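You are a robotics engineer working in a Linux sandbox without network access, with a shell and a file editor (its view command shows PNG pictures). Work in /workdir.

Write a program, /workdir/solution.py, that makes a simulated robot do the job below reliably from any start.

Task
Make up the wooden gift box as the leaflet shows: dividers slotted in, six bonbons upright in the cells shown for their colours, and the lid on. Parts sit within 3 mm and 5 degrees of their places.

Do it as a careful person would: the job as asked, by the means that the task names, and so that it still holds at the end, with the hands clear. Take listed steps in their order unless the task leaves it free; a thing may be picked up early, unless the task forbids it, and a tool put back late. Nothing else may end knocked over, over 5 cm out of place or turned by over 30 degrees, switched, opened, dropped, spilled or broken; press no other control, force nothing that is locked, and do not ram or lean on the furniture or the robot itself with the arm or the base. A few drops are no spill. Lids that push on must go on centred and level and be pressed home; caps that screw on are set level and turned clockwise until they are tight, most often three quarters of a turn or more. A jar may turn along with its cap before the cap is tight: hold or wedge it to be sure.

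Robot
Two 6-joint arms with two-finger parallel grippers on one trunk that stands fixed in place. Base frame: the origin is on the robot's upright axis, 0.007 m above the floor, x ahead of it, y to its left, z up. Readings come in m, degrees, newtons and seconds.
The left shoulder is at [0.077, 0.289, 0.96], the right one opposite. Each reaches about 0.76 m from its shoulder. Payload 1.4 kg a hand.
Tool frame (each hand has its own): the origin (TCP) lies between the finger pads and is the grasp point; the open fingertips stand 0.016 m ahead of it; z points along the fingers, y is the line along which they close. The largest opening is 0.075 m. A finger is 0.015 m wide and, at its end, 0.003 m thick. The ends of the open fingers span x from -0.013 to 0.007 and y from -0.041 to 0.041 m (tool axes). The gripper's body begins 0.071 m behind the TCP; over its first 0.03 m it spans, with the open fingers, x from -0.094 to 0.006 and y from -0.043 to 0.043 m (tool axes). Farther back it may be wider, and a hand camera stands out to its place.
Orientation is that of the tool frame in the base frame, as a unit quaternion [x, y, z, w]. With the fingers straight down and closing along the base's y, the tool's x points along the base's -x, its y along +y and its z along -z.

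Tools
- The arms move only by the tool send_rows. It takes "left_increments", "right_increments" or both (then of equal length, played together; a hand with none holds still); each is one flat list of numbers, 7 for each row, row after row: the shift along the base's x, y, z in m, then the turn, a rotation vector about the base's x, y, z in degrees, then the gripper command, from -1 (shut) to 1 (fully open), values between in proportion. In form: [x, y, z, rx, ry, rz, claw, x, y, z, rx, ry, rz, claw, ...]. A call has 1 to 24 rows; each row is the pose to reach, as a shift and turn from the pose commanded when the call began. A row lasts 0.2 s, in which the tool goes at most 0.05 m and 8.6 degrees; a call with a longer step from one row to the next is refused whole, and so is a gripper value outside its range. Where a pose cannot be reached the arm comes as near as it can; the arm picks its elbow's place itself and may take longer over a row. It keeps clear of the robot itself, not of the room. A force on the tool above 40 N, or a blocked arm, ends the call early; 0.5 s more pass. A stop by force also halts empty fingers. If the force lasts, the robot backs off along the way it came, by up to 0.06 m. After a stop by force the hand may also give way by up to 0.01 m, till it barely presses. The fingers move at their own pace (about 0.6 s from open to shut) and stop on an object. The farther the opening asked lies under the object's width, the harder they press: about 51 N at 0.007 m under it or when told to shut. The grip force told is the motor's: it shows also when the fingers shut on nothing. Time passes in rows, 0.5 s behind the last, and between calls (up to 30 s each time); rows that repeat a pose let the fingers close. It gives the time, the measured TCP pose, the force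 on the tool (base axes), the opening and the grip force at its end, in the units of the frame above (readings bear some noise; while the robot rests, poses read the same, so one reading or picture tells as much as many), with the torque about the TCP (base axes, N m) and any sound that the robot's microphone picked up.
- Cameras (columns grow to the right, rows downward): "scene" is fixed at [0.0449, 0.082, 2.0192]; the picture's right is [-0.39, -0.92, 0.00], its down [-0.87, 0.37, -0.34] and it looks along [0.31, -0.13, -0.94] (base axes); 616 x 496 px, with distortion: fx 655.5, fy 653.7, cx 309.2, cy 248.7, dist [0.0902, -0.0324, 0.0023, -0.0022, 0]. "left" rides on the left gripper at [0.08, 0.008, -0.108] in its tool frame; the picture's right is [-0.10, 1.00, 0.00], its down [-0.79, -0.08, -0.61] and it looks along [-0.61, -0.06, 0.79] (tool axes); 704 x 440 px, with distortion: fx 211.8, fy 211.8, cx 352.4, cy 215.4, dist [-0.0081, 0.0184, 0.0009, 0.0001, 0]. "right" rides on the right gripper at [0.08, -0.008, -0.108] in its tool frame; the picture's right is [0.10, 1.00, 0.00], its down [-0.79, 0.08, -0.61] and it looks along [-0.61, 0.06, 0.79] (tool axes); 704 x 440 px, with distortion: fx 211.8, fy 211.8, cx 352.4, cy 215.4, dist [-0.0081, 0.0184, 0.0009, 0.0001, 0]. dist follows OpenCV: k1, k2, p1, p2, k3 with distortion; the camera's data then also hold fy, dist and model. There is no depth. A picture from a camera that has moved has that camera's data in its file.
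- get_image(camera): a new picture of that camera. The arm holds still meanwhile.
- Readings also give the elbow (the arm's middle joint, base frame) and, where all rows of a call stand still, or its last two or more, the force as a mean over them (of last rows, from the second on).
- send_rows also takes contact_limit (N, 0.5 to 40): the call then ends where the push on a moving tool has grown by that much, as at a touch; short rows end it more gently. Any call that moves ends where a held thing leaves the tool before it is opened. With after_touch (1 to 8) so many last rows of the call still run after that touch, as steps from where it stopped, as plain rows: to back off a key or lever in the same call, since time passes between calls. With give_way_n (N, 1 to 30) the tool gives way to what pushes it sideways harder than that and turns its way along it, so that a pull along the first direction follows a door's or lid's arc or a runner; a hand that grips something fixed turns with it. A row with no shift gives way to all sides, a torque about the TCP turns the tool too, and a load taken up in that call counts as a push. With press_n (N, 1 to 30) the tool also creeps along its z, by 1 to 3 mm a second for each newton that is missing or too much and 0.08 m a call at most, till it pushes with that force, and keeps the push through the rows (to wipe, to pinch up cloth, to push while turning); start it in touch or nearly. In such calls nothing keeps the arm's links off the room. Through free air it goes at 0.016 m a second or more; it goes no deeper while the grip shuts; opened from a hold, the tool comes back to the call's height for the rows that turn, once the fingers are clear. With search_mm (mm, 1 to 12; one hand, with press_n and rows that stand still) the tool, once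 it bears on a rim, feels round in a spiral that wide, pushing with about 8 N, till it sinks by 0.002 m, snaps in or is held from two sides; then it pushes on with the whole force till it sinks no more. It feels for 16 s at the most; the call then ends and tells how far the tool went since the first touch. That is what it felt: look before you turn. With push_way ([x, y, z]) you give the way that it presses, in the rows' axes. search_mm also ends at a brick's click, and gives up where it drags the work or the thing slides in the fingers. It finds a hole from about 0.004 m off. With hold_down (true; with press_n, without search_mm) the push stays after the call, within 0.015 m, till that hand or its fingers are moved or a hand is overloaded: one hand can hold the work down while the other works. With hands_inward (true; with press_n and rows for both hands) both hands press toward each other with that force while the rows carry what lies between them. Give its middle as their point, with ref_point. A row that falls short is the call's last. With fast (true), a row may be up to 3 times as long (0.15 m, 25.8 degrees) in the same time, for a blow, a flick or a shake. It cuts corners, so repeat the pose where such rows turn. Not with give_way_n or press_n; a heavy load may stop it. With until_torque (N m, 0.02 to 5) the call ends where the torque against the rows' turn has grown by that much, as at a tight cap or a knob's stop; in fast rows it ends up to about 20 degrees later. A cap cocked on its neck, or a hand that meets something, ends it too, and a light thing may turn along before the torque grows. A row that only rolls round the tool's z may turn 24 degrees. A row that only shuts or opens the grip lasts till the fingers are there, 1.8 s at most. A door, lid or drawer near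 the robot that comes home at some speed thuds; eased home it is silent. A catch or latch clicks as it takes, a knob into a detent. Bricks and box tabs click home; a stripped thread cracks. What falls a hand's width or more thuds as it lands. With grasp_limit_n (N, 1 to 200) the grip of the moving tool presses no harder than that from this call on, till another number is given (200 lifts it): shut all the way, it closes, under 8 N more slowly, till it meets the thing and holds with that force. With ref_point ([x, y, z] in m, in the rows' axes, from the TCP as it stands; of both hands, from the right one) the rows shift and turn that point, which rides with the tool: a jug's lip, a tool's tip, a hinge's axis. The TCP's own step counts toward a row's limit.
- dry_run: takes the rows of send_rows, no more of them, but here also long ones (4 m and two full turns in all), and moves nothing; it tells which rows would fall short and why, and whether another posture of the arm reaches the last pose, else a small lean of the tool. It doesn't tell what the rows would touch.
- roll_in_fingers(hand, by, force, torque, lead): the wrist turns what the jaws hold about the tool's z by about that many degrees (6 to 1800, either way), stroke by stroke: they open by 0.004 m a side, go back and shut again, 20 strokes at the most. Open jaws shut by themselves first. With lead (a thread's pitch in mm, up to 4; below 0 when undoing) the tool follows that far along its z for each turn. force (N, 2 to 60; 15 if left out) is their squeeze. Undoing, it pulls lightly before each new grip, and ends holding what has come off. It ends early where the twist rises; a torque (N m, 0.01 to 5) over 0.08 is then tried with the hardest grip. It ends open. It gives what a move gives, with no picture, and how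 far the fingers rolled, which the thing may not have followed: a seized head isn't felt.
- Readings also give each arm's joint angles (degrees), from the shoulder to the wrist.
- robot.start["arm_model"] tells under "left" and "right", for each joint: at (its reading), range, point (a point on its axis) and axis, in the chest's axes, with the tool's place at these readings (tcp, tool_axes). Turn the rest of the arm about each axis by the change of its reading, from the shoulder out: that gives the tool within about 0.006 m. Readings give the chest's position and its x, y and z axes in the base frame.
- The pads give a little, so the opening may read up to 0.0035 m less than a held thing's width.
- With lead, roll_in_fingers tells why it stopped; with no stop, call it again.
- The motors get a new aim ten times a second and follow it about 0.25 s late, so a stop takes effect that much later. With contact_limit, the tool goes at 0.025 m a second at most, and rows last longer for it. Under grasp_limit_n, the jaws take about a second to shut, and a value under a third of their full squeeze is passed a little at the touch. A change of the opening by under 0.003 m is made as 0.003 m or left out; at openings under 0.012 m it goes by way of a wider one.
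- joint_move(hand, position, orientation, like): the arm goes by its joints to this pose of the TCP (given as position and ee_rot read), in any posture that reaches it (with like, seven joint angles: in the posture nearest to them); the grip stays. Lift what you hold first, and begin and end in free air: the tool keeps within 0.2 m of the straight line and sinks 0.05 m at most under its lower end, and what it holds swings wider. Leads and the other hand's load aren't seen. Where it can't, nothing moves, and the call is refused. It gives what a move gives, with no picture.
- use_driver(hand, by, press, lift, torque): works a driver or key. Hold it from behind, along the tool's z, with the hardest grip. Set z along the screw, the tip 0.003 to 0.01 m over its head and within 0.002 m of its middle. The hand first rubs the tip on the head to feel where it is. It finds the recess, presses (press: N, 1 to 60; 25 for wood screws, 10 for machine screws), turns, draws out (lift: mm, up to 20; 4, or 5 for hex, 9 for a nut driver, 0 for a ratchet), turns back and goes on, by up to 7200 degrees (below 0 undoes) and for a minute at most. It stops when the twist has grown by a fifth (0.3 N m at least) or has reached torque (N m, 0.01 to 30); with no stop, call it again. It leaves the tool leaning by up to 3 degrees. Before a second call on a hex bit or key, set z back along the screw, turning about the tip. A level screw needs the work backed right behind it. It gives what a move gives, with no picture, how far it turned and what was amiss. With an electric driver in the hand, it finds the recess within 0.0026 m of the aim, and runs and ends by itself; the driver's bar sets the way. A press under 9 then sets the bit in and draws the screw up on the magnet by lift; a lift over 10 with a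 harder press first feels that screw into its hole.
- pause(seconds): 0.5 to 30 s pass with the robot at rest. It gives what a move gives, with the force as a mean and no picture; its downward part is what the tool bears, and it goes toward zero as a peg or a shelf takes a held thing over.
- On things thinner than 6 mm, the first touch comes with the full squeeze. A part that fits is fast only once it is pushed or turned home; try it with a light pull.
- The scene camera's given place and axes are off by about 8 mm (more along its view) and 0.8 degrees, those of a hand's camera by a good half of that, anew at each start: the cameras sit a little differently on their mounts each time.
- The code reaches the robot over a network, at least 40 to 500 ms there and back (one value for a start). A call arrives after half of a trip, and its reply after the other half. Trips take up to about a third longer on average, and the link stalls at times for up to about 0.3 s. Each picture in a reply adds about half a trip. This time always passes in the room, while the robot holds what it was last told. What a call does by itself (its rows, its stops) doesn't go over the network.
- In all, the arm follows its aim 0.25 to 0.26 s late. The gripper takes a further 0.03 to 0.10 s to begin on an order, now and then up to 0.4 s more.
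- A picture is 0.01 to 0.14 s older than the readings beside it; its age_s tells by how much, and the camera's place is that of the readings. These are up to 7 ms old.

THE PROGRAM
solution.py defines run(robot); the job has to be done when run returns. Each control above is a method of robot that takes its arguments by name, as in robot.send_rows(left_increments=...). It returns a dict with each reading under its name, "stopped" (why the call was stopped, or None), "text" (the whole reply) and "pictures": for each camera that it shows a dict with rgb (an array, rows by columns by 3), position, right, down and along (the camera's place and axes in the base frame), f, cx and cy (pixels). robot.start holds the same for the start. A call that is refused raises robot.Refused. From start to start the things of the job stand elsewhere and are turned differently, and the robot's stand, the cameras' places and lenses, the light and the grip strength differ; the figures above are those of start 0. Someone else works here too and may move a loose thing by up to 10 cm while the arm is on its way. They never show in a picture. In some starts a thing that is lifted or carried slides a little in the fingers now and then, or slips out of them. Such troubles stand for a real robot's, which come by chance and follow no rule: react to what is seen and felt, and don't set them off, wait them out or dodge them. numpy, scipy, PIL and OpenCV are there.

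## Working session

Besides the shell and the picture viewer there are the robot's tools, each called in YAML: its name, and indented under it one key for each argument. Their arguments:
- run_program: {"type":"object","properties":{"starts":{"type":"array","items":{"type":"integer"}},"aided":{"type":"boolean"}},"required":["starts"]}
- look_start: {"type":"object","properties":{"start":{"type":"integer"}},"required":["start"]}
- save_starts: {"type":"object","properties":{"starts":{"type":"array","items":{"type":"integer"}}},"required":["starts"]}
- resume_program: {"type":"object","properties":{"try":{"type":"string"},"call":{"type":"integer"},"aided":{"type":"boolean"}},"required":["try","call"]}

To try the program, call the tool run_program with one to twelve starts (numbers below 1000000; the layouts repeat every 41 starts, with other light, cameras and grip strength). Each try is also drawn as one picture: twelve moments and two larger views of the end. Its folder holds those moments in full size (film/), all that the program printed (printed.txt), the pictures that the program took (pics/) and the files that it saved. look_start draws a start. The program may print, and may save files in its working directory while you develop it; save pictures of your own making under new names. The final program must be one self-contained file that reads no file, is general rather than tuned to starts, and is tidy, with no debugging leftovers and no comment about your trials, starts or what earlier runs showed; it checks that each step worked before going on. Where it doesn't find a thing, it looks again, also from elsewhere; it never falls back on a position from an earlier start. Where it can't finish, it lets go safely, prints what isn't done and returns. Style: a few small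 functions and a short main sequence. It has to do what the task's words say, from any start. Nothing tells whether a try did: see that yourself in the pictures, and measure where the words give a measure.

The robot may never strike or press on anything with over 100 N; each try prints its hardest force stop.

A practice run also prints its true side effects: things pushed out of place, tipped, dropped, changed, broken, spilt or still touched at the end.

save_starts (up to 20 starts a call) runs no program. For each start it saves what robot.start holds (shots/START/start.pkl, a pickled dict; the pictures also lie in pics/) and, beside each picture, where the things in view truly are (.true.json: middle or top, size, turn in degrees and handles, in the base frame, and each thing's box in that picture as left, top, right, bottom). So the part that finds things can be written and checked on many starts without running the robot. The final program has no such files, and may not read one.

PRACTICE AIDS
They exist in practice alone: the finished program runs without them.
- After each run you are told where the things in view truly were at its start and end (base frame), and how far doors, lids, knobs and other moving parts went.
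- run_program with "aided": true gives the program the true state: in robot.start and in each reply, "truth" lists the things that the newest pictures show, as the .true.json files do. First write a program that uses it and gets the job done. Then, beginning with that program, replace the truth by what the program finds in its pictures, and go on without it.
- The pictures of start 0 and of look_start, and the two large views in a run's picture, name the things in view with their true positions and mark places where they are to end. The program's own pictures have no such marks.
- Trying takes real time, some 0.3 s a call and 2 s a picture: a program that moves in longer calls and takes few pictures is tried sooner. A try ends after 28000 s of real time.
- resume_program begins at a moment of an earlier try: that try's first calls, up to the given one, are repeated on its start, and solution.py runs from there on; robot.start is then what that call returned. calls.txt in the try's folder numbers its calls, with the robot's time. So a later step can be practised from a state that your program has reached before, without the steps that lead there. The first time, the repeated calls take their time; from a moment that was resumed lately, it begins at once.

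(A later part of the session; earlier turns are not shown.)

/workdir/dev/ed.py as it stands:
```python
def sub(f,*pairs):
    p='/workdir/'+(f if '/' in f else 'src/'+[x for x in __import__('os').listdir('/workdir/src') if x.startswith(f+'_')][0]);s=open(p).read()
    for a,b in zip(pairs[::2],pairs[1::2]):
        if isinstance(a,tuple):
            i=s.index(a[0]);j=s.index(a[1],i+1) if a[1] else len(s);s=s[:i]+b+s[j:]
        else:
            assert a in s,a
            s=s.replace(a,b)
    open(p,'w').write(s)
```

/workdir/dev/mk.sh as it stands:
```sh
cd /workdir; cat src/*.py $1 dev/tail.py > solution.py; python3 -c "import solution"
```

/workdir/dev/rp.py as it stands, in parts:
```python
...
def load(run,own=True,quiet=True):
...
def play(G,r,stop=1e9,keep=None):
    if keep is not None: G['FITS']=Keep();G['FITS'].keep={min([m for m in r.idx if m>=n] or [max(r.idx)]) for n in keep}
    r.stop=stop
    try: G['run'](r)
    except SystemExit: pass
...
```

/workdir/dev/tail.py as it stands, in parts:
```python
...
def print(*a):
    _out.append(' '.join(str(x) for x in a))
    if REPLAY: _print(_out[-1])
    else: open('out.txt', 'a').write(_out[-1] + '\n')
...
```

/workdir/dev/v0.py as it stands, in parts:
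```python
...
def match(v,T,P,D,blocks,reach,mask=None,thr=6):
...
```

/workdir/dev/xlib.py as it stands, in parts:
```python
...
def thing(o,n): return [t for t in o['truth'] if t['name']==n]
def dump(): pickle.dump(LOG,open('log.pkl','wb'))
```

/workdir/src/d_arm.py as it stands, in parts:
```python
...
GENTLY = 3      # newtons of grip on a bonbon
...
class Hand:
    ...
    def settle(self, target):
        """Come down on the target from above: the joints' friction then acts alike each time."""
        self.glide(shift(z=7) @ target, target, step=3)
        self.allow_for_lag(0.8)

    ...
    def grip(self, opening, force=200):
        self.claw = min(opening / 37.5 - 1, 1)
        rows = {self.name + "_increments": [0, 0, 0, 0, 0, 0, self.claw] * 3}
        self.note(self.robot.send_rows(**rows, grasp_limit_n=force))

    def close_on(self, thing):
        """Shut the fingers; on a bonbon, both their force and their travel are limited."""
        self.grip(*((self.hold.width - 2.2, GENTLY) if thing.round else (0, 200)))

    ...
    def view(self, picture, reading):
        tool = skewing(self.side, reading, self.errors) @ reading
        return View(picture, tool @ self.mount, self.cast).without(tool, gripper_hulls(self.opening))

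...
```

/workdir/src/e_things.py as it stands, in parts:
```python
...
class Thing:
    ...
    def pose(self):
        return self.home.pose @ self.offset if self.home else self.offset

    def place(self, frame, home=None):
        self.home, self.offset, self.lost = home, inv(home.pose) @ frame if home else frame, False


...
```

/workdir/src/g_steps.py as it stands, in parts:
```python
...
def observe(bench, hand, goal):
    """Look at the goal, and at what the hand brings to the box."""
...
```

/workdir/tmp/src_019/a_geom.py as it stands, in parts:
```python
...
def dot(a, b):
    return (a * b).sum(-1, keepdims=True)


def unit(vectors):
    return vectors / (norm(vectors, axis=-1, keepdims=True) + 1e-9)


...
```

```bash
cd /workdir && cat > dev/t47.py <<'EOF'
import pickle, sys, numpy as np
np.set_printoptions(precision=1, suppress=True, linewidth=200)
st, log = pickle.load(open('runs/%s/log.pkl' % sys.argv[1], 'rb'))
cmd = {h: np.array(st[h + '_position']) * 1e3 for h in ('left', 'right')}
for i, (n, kw, o) in enumerate(log, 1):
    for h in cmd:
        if n == 'send_rows' and h + '_increments' in kw:
            r = np.array(kw[h + '_increments']).reshape(-1, 7)
            cmd[h] = cmd[h] + r[-1, :3] * 1e3
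            p = np.array(o[h + '_position']) * 1e3
            if int(sys.argv[2]) <= i <= int(sys.argv[3]): print(i, h, len(r), cmd[h], p - cmd[h], o[h + '_joint angles'], 'reach' in o['text'])
            if o['stopped'] or 'out of reach' in o['text']: cmd[h] = p
EOF
python3 dev/t47.py 022_start77 23 39
```

```text
23 right 3 [ 290.5 -129.5  936.2] [ 0.4 -0.1 -1.1] [31.4, 11.6, 0.0, 102.0, 66.5, 90.3, 36.3] False
24 right 24 [ 653.5 -178.9  773.8] [-0.4  0.4  2.3] [13.7, 67.0, 0.0, 51.6, 27.2, 100.4, 10.4] False
26 right 14 [ 655.9 -180.3  756.2] [-0.3 -0.3  1.5] [13.4, 69.8, 0.0, 50.4, 25.9, 100.1, 10.0] False
28 right 12 [ 662.5 -179.3  752.8] [-0.2 -0.7  0.7] [13.3, 72.9, 0.0, 45.0, 28.4, 100.2, 10.0] False
30 right 13 [ 659.4 -179.7  755.5] [-1.3 -0.7 -1. ] [13.4, 70.9, 0.0, 48.7, 26.4, 100.2, 9.7] False
32 right 12 [ 663.1 -178.3  756. ] [-0.1 -1.   0.9] [13.4, 72.3, 0.0, 45.5, 27.9, 100.1, 9.5] False
34 right 12 [ 657.7 -179.1  756.2] [-1.3 -0.4  1. ] [13.5, 70.0, 0.0, 50.0, 26.0, 100.1, 9.5] False
36 right 12 [ 664.4 -177.2  753.3] [-2.6 -0.2 -0.4] [13.6, 73.1, 0.0, 44.7, 28.6, 100.2, 9.5] False
38 right 14 [ 661.9 -177.1  757.2] [-0.6 -0.6  2.2] [13.6, 71.7, 0.0, 46.1, 28.1, 100.2, 9.5] False
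```

```bash
cd /workdir && cat dev/rp.py; ls runs/022_start77/pics | head -40
```

```text
"""replay: python3 dev/rp.py RUN [own] [n n n ...] -> sheet of the fits in those calls"""
import sys,glob,pickle,json,os,cv2,numpy as np
def load(run,own=True,quiet=True):
    d=glob.glob(f'/workdir/runs/*{run}')[0];G={}
    src=open(d+'/solution.py').read() if own else ''.join(open(f).read() for f in sorted(glob.glob('/workdir/src/*.py'))+['/workdir/dev/tail.py'])
    exec(compile(src,'sol','exec'),G);G['REPLAY']=True
    if quiet: G['_print']=lambda *a:0
    start,log=pickle.load(open(d+'/log.pkl','rb'));files=[f for f in sorted(glob.glob(d+'/pics/*.png'),key=lambda f:int(os.path.basename(f).split('_')[0])) if '/000_' not in f]
    idx={i+1:f for i,f in zip([i for i,l in enumerate(log) if l[0]=='get_image'],files)}
    class R:
        Refused=RuntimeError;n=0;stop=1e9
        def do(s,name,kw):
            if s.n>=min(len(log),s.stop) or log[s.n][0]!=name: raise SystemExit
            o=dict(log[s.n][2]);s.n+=1
            if name=='get_image': o['pictures']={k:{**p,'n':s.n,'rgb':cv2.imread(idx[s.n])[...,::-1].copy()} for k,p in o['pictures'].items()}
            return o
        def send_rows(s,**kw): return s.do('send_rows',kw)
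        def get_image(s,**kw): return s.do('get_image',kw)
        def pause(s,**kw): return s.do('pause',kw)
    r=R();r.start=start;r.log=log;r.idx=idx;return G,r
class Keep(dict):
    def setdefault(s,k,v): return dict.setdefault(s,k,v) if k in s.keep else v
def play(G,r,stop=1e9,keep=None):
    if keep is not None: G['FITS']=Keep();G['FITS'].keep={min([m for m in r.idx if m>=n] or [max(r.idx)]) for n in keep}
    r.stop=stop
    try: G['run'](r)
    except SystemExit: pass
def show(G,r,ns,k=2,box=(182,20,522,270),cols=2):
    ims=[]
    for n in ns:
        n=min([m for m in r.idx if m>=n] or [max(r.idx)])
        im=cv2.resize(cv2.imread(r.idx[n]),None,fx=k,fy=k,interpolation=cv2.INTER_CUBIC);txt=str(n)
        if n in G['FITS'] and not os.environ.get('RAW'):
            v,*F=G['FITS'][n];best={}
            for s,T,q in F:
                if q>best.get(id(s),(0,0,-1))[2]: best[id(s)]=(s,T,q)
            for (s,T,q),col in zip(best.values(),[(0,255,0),(255,0,255),(255,255,0),(0,255,255)]*9):
                txt+=' %.2f'%q
                try:
                    for u in v.project(s,T)[1]: cv2.circle(im,tuple(int(round(a)) for a in (u+.5)*k-.5),int(k>=3),col,-1)
                except Exception: pass
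        im=im[int(box[1]*k):int(box[3]*k),int(box[0]*k):int(box[2]*k)].copy();cv2.putText(im,txt,(3,16),0,.55,(0,255,255),2);ims.append(im)
    while len(ims)%cols: ims.append(ims[0]*0)
    cv2.imwrite('/workdir/tmp/a.png',np.vstack([np.hstack(ims[i:i+cols]) for i in range(0,len(ims),cols)]))
if __name__=='__main__':
    G,r=load(sys.argv[1],not os.environ.get('NEW'),not os.environ.get('NEW'));ns=[int(a) for a in sys.argv[2:]]
    if not os.environ.get('RAW'): play(G,r,max(ns)+4 if ns else 1e9,ns)
    if ns: show(G,r,ns,*eval(os.environ.get('V','()')))
000_left.json
000_left.png
000_right.json
000_right.png
000_scene.json
000_scene.png
004_left.json
004_left.png
006_left.json
006_left.png
009_left.json
009_left.png
012_left.json
012_left.png
014_left.json
014_left.png
018_right.json
018_right.png
021_right.json
021_right.png
023_right.json
023_right.png
026_right.json
026_right.png
028_right.json
028_right.png
033_right.json
033_right.png
035_right.json
035_right.png
038_right.json
038_right.png
040_right.json
040_right.png
043_right.json
043_right.png
045_right.json
045_right.png
048_right.json
048_right.png
```

```bash
cd /workdir && V='(3,(300,150,410,250),4)' python3 dev/rp.py 022_start77 25 27 29 31 33 35 37 39
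```

```text
(no output)
```

View /workdir/tmp/a.png

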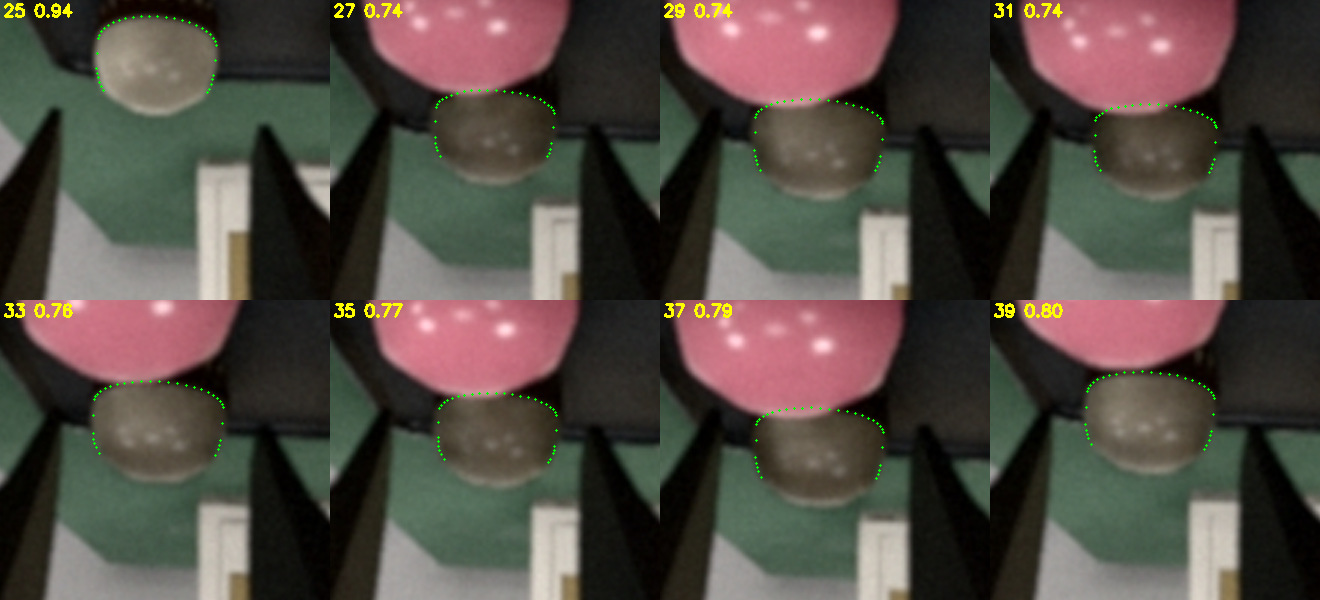

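```bash
cd /workdir && cat > dev/t48.py <<'EOF'
import glob, re, sys, numpy as np
rows = []
for f in sorted(sum([glob.glob('runs/%s*/out.txt' % r) for r in sys.argv[1:]], [])):
    cur = None
    for l in open(f):
        m = re.match(r' PICK #(\d+) (\w+) bonbon \w+ at \[(.*?)\] tilt (\d+)', l)
        if m: cur = dict(f=f[5:-8], n=m[1], c=m[2], tilt=int(m[4]), obs=[], first=None); rows.append(cur); continue
        if l.startswith(' PICK'): cur = None
        if cur is None: continue
        m = re.match(r'  #\d+ \w+ bonbon \[(.*?)\] q ([\d.]+).* z (.*)', l)
        if m: cur['obs'].append((np.array(m[1].split(), float), float(m[2]), float(m[3])))
        m = re.match(r'  #\d+ \[(.*?)\] T\[(.*?)\]', l)
        if m: cur['first'] = np.array(m[2].split(), float) - np.array(m[1].split(), float)[:3]
        if 'Trying' in l: cur['trouble'] = l.strip()[14:60]
np.set_printoptions(precision=1, suppress=True)
rows = [r for r in rows if r['obs'] and r['obs'][-1][1] > 0]
for c in 'green brown pink orange white purple'.split():
    for lo, hi in ((0, 26), (26, 50)):
        R = [r for r in rows if r['c'] == c and lo <= r['tilt'] < hi]
        E = np.array([r['first'] for r in R if r['first'] is not None])
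        if len(E): print(c, lo, len(R), 'obs %.1f max %d' % (np.mean([len(r['obs']) for r in R]), max(len(r['obs']) for r in R)), 'q %.2f min %.2f' % (np.mean([r['obs'][-1][1] for r in R]), min(r['obs'][-1][1] for r in R)), E.mean(0), E.std(0), abs(E).max(0))
for r in rows:
    if 'trouble' in r or len(r['obs']) > 5: print(r['f'], r['n'], r['c'], r['tilt'], len(r['obs']), r.get('trouble'))
EOF
python3 dev/t48.py 019 020
```

```text
green 0 12 obs 2.8 max 4 q 0.94 min 0.85 [ 0.9 -0.3 -1.3] [1.2 0.6 1.2] [3.7 1.2 4.1]
brown 0 11 obs 2.7 max 4 q 0.82 min 0.73 [ 1.  -0.1  0.8] [1.1 0.7 0.7] [2.8 1.6 2.1]
pink 0 15 obs 2.2 max 4 q 0.92 min 0.67 [ 0.2 -0.  -0.4] [1.2 1.  0.9] [3.  1.8 2. ]
pink 26 1 obs 4.0 max 4 q 0.89 min 0.89 [-1.6  0.3  0.1] [0. 0. 0.] [1.6 0.3 0.1]
orange 0 9 obs 2.6 max 5 q 0.98 min 0.95 [ 0.4 -0.2 -1.1] [0.9 0.8 1.3] [1.7 1.5 3.4]
white 0 9 obs 2.7 max 4 q 1.00 min 1.00 [-0.2  0.1 -0.1] [0.4 0.7 0.6] [0.8 1.7 1.3]
purple 0 21 obs 2.1 max 6 q 0.96 min 0.87 [-1.  -0.1  0.3] [1.7 0.9 1.9] [3.  1.4 2.9]
019_start25 306 purple 20 2 the hand does not come into line with the purp
019_start36 212 pink 20 1 the left hand was stopped: stopped in row 14 (
019_start36 219 pink 20 1 the left hand was stopped: stopped in row 12 (
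019_start36 234 pink 20 1 the left hand was stopped: stopped in row 21 (
019_start36 248 pink 20 2 the hand does not come into line with the pink
019_start36 255 pink 20 1 the pink bonbon is not where it was
020_start44 265 purple 20 2 the hand does not come into line with the purp
020_start44 273 purple 20 3 the right hand was stopped: stopped in row 18 
020_start47 263 purple 20 1 the purple bonbon is not where it was
020_start47 273 purple 20 1 the purple bonbon is not where it was
020_start54 235 purple 20 4 the right hand was stopped: stopped in row 7 (
020_start69 275 purple 20 6 None
020_start74 222 purple 20 1 the purple bonbon is not where it was
020_start74 234 purple 20 1 the purple bonbon is not where it was
020_start74 243 purple 20 1 the purple bonbon is not where it was
020_start74 252 purple 20 1 the purple bonbon is not where it was
020_start74 261 purple 20 1 the purple bonbon is not where it was
020_start74 270 purple 20 1 the purple bonbon is not where it was
020_start74 279 purple 20 1 the purple bonbon is not where it was
020_start74 288 purple 20 1 the purple bonbon is not where it was
020_start77 215 orange 30 6 the right hand was stopped: stopped in row 7 (
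020_start77 236 orange 30 7 the orange bonbon is not in the hand
020_start77 266 orange 30 5 the fingers have missed the orange bonbon
020_start77 281 orange 30 6 the fingers have missed the orange bonbon
020_start77 298 orange 30 8 the hand does not come into line with the oran
020_start77 317 orange 35 6 the fingers have missed the orange bonbon
020_start77 334 orange 40 3 the orange bonbon is not where it was
020_start77 360 orange 40 8 the hand does not come into line with the oran
```

```bash
cd /workdir && grep -h "PICK.*bonbon" runs/019_start36/out.txt runs/020_start77/out.txt | cut -c1-100 | awk '!s[$3 $7]++'; grep -A12 "PICK #265" runs/020_start44/out.txt | cut -c1-190; grep -A6 "PICK #235" runs/020_start54/out.txt | cut -c1-190;  grep -A7 "PICK #275" runs/020_start69/out.txt | cut -c1-120; V='(3,(295,140,415,250),4)' python3 dev/rp.py 020_start44 268 271 276 279; cp tmp/a.png tmp/b.png;  V='(3,(295,140,415,250),4)' python3 dev/rp.py 020_start69 281 283 285 287; python3 -c "
import cv2,numpy as np
cv2.imwrite('tmp/a.png',np.vstack([cv2.imread('tmp/b.png'),cv2.imread('tmp/a.png')]))"
```

```text
 PICK #99 green bonbon right at [ 580.7 -162.9  753.1] tilt 20 yaw 0 to yaw 90
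 PICK #128 brown bonbon right at [ 510.3 -114.6  755.4] tilt 20 yaw 0 to yaw 89
 PICK #169 pink bonbon right at [ 635.3 -154.7  753.2] tilt 35 yaw 0 to yaw 30
 PICK #212 pink bonbon left at [477.4 159.2 751. ] tilt 20 yaw -1 to yaw -61
 PICK #219 pink bonbon left at [487.9 150.1 744.2] tilt 20 yaw -1 to yaw -61
 PICK #225 pink bonbon left at [475.1 156.2 750.8] tilt 20 yaw -1 to yaw -61
 PICK #231 pink bonbon left at [501.3 151.7 737.8] tilt 20 yaw -1 to yaw -61
 PICK #240 pink bonbon left at [480.5 152.4 751.2] tilt 20 yaw -0 to yaw -61
 PICK #248 pink bonbon left at [493.  148.5 754.9] tilt 20 yaw -0 to yaw -61
 PICK #255 pink bonbon left at [493.2 141.9 759.6] tilt 20 yaw 1 to yaw -61
 PICK #128 green bonbon right at [405.2  83.8 740.8] tilt 20 yaw 86 to yaw 86
 PICK #215 orange bonbon right at [ 623.8 -118.6  734.8] tilt 30 yaw 13 to yaw 85
 PICK #334 orange bonbon right at [675.8 -94.4 730.6] tilt 40 yaw 12 to yaw 86
 PICK #265 purple bonbon right at [ 475.6 -185.1  745.3] tilt 20 yaw -5 to yaw 28
  #269 purple bonbon [-2.6  5.2 23.5 -0.3  0.1  0.2] q 0.98 F [0 0 0] z 3.7
  #272 purple bonbon [-4.9  0.   6.9 -0.4 -0.3  0.2] q 0.90 F [0 0 1] z -1.6
Trying again: the hand does not come into line with the purple bonbon
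 BACK #272
 PICK #273 purple bonbon right at [ 483.3 -189.5  740.8] tilt 20 yaw -5 to yaw 28
  #276 purple bonbon [ 3.3  0.2 18.1 -0.3  0.  -0.3] q 1.00 F [-1  0  2] z 3.4
  #279 purple bonbon [-4.2 -1.2  2.8 -0.4  0.1 -0.3] q 0.90 F [-1  0  1] z -0.9
  #281 purple bonbon [ 0.9 -0.7  1.4 -0.3 -0.4 -0.4] q 0.97 F [0 0 2] z -0.7
   #284 TEXT ["right joints allow a turn about the tool's z of: [110.0, -120.0]", 'stopped in row 18 (right hand): the held thing left the tool; the commanded pose is now the measured one']
Trying again: the right hand was stopped: stopped in row 18 (right hand): the held thing left the tool; the commanded pose is now the measured one
 BACK #284
  #287 [-0.  -0.2 51.8  0.6 -0.1 -0.2] T[-2.7 -0.3 53.5] 1 q 0.99 0.75 slid [-0.6  1.5  0.2] F-1 w24.6
 PICK #235 purple bonbon right at [ 440.9 -273.9  752. ] tilt 20 yaw -2 to yaw 30
  #239 purple bonbon [ 1.1  2.1 22.2  0.2  0.2  0. ] q 0.98 F [-1  0  1] z 5.8
  #242 purple bonbon [-4.7 -0.7  5.   0.1 -0.1 -0.3] q 0.93 F [0 0 1] z 1.4
  #244 purple bonbon [ 3.  -0.3 -2.2 -0.1  0.2 -0.5] q 0.97 F [0 1 1] z 4.0
  #246 purple bonbon [ 0.1 -0.7  0.2 -0.   0.1 -0.1] q 0.92 F [0 0 0] z 3.7
   #249 TEXT ["right joints allow a turn about the tool's z of: [120.0, -120.0]", 'stopped in row 7 (right hand): the held thing left the tool; the commanded pose is now the measured one']
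Trying again: the right hand was stopped: stopped in row 7 (right hand): the held thing left the tool; the commanded pose is now the measured one
 PICK #275 purple bonbon right at [ 480.8 -120.7  747.2] tilt 20 yaw 4 to yaw 13
  #280 purple bonbon [-3.3  2.6 22.3 -0.   0.4  0.3] q 1.00 F [-2 -1  1] z 4.8
  #283 purple bonbon [-4.8  1.9  3.   0.3  0.  -0.1] q 0.87 F [-1  0  0] z 1.6
  #285 purple bonbon [ 0.3 -0.1  2.1  0.1  0.3 -0.1] q 0.90 F [0 0 1] z 0.3
  #287 purple bonbon [-1.  -0.3  2.4  0.1  0.3  0.1] q 0.90 F [-1  0  2] z -1.3
  #289 purple bonbon [ 0.3 -0.3 -3.7 -0.   0.2  0.7] q 0.97 F [1 0 0] z 0.9
  #291 purple bonbon [ 0.4 -0.   1.4  0.1  0.3  0.1] q 0.90 F [0 0 1] z -0.2
  #295 [-4.1  4.2 51.8 -0.4 -0.3 -0.3] T[-6.   4.7 53.5] 0 q 0.97 1.00 slid [-1.4  0.3  0.1] F0 w27.0
```

View /workdir/tmp/a.png

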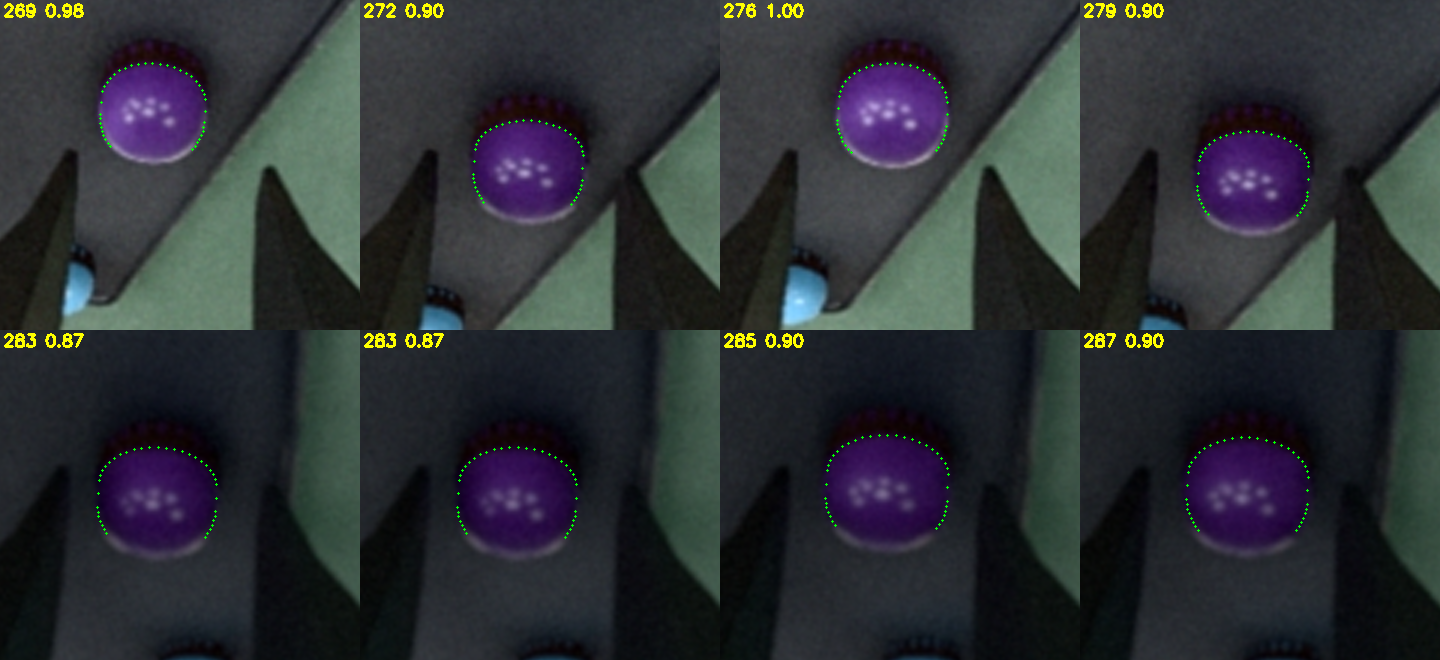

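```bash
cd /workdir && cat > dev/t49.py <<'EOF'
import sys, glob, pickle, re, numpy as np
sys.path.insert(0, 'dev')
from rp import *
from multiprocessing import Pool
def one(d):
    G, r = load(d[5:]); rows = []; inv = np.linalg.inv
    def pk(bench, thing, plan): rows.append(dict(run=d, name=thing.name, boxed=thing.home is not None, obs=[], err=[], tilt=180 - G['lean'](plan.hold.tool)))
    def ob(view, bench, hand, goal):
        if not rows: return
        if goal.round: rows[-1]['obs'].append((goal.pose[:3, 3].copy(), view.camera[:3, 3].copy(), hand.tool))
        elif hand.held and hand.held.round and goal is bench.box:
            b, p = G['_true']('box', bench.box.pose), G['_true'](hand.held.name, hand.tool)
            if b and p:
                B = G['_tp'](b) @ G['shift'](z=-20); B = B @ G['turn'](z=180 * round(G['heading'](inv(B) @ bench.box.pose) / 180))
                rows[-1]['err'].append((inv(hand.tool) @ bench.box.pose @ inv(B) @ G['_tp'](p) @ G['shift'](z=-12.5))[:3, 3])
    G['_wrap']('pick', before=pk); G['_wrap']('observe', after=ob)
    play(G, r, keep=[])
    return [x for x in rows if x['obs'] and x['err'] and not x['boxed']]
if __name__ == '__main__':
    ds = sorted(sum([glob.glob('runs/%s*' % r) for r in sys.argv[1:]], []))
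    with Pool(4) as p: R = sum(p.map(one, ds), [])
    pickle.dump(R, open('tmp/picks.pkl', 'wb')); print(len(R))
EOF
nproc; time python3 dev/t49.py 015 019 020
cat > dev/t50.py <<'EOF'
import pickle, numpy as np
np.set_printoptions(precision=1, suppress=True)
R = pickle.load(open('tmp/picks.pkl', 'rb'))
for c in 'green brown pink orange white purple'.split():
    s = '%-7s' % c
    for g in (1, 0.7, 0.5, 0.3, 0):
        E = []
        for r in R:
            if c not in r['name']: continue
            p = r['obs'][0][0]
            for q, eye, tool in r['obs'][1:]:
                ray = (q - eye) / np.linalg.norm(q - eye)
                p = q - (1 - g) * ray * (ray @ (q - p))
            E.append((tool @ np.r_[np.mean(r['err'][:3], 0), 1])[:3] @ ray - p @ ray)
        s += '  g%.1f %4.1f %.1f' % (g, np.mean(E), np.std(E))
    print(s, len(E))
EOF
python3 dev/t50.py
```

```text
2
84
green    g1.0 -0.2 0.8  g0.7 -0.1 0.7  g0.5  0.0 0.7  g0.3  0.3 0.8  g0.0  1.0 1.2 17
brown    g1.0 -0.7 1.4  g0.7 -0.9 1.5  g0.5 -1.1 1.6  g0.3 -1.3 1.8  g0.0 -2.1 2.6 16
pink     g1.0 -1.2 1.2  g0.7 -1.1 1.2  g0.5 -0.9 1.2  g0.3 -0.7 1.3  g0.0 -0.1 1.6 15
orange   g1.0 -0.5 1.1  g0.7 -0.4 1.1  g0.5 -0.3 1.2  g0.3 -0.1 1.2  g0.0  0.4 1.5 13
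white    g1.0 -1.3 0.7  g0.7 -1.1 0.7  g0.5 -1.0 0.8  g0.3 -0.7 0.9  g0.0 -0.1 1.3 12
purple   g1.0 -2.4 2.2  g0.7 -2.3 2.3  g0.5 -2.0 2.2  g0.3 -1.3 2.0  g0.0  0.5 1.9 11
real	3m46.393s
user	6m59.389s
sys	0m6.751s
```

```bash
cd /workdir/dev && cat > e4.py <<'EOF'
from ed import sub
sub('d', 'GENTLY = 3 ', 'GENTLY = 1 ',
 '''        self.squeeze = reply[self.name + "_grip_force"]\n''', '',
 ('    def close_on', '    def view'), '''    def close_on(self, thing):
        """Shut the fingers; on a bonbon gently and from close by, so that they meet it slowly."""
        if thing.round and self.opening > self.hold.width + 7:
            self.grip(self.hold.width + 3.5, GENTLY)
        self.grip(0, GENTLY if thing.round else 200)

    def is_gripping(self):
        return 0.9 * self.hold.width - 1.9 < self.opening < self.hold.width + 1.2

''')
sub('g', '''        hand.settle(goal.pose @ offset @ inv(hand.grasp))
        observe(bench, hand, goal)
''', '''        before = goal.pose
        hand.settle(before @ offset @ inv(hand.grasp))
        ray = unit(observe(bench, hand, goal).eye(goal.pose))
        if goal.round and not goal.home:    # only its width tells how far off it is: pool the looks
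            goal.place(goal.pose @ pose(ray * dot(ray, (inv(goal.pose) @ before)[:3, 3]) / 2))
''')
EOF
python3 e4.py; cd ..; sed -n '/def grip/,/def look/p' src/d_arm.py; sh dev/mk.sh; for r in 014 015 016 017 018 019 020; do echo $r $(ls -d runs/$r* | sed 's/.*start//' | while read n; do echo $((n % 41)); done); done
```

```text
    def grip(self, opening, force=200):
        self.claw = min(opening / 37.5 - 1, 1)
        rows = {self.name + "_increments": [0, 0, 0, 0, 0, 0, self.claw] * 3}
        self.note(self.robot.send_rows(**rows, grasp_limit_n=force))

    def close_on(self, thing):
        """Shut the fingers; on a bonbon gently and from close by, so that they meet it slowly."""
        if thing.round and self.opening > self.hold.width + 7:
            self.grip(self.hold.width + 3.5, GENTLY)
        self.grip(0, GENTLY if thing.round else 200)

    def is_gripping(self):
        return 0.9 * self.hold.width - 1.9 < self.opening < self.hold.width + 1.2

    def view(self, picture, reading):
        tool = skewing(self.side, reading, self.errors) @ reading
        return View(picture, tool @ self.mount, self.cast).without(tool, gripper_hulls(self.opening))

    def look(self):
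014 0 11 20 25 5 7
015 0 11 20 25 5 7
016 25
017 7
018 16
019 11 16 25 3 36 7
020 3 6 11 13 16 21 28 32 33 36
```

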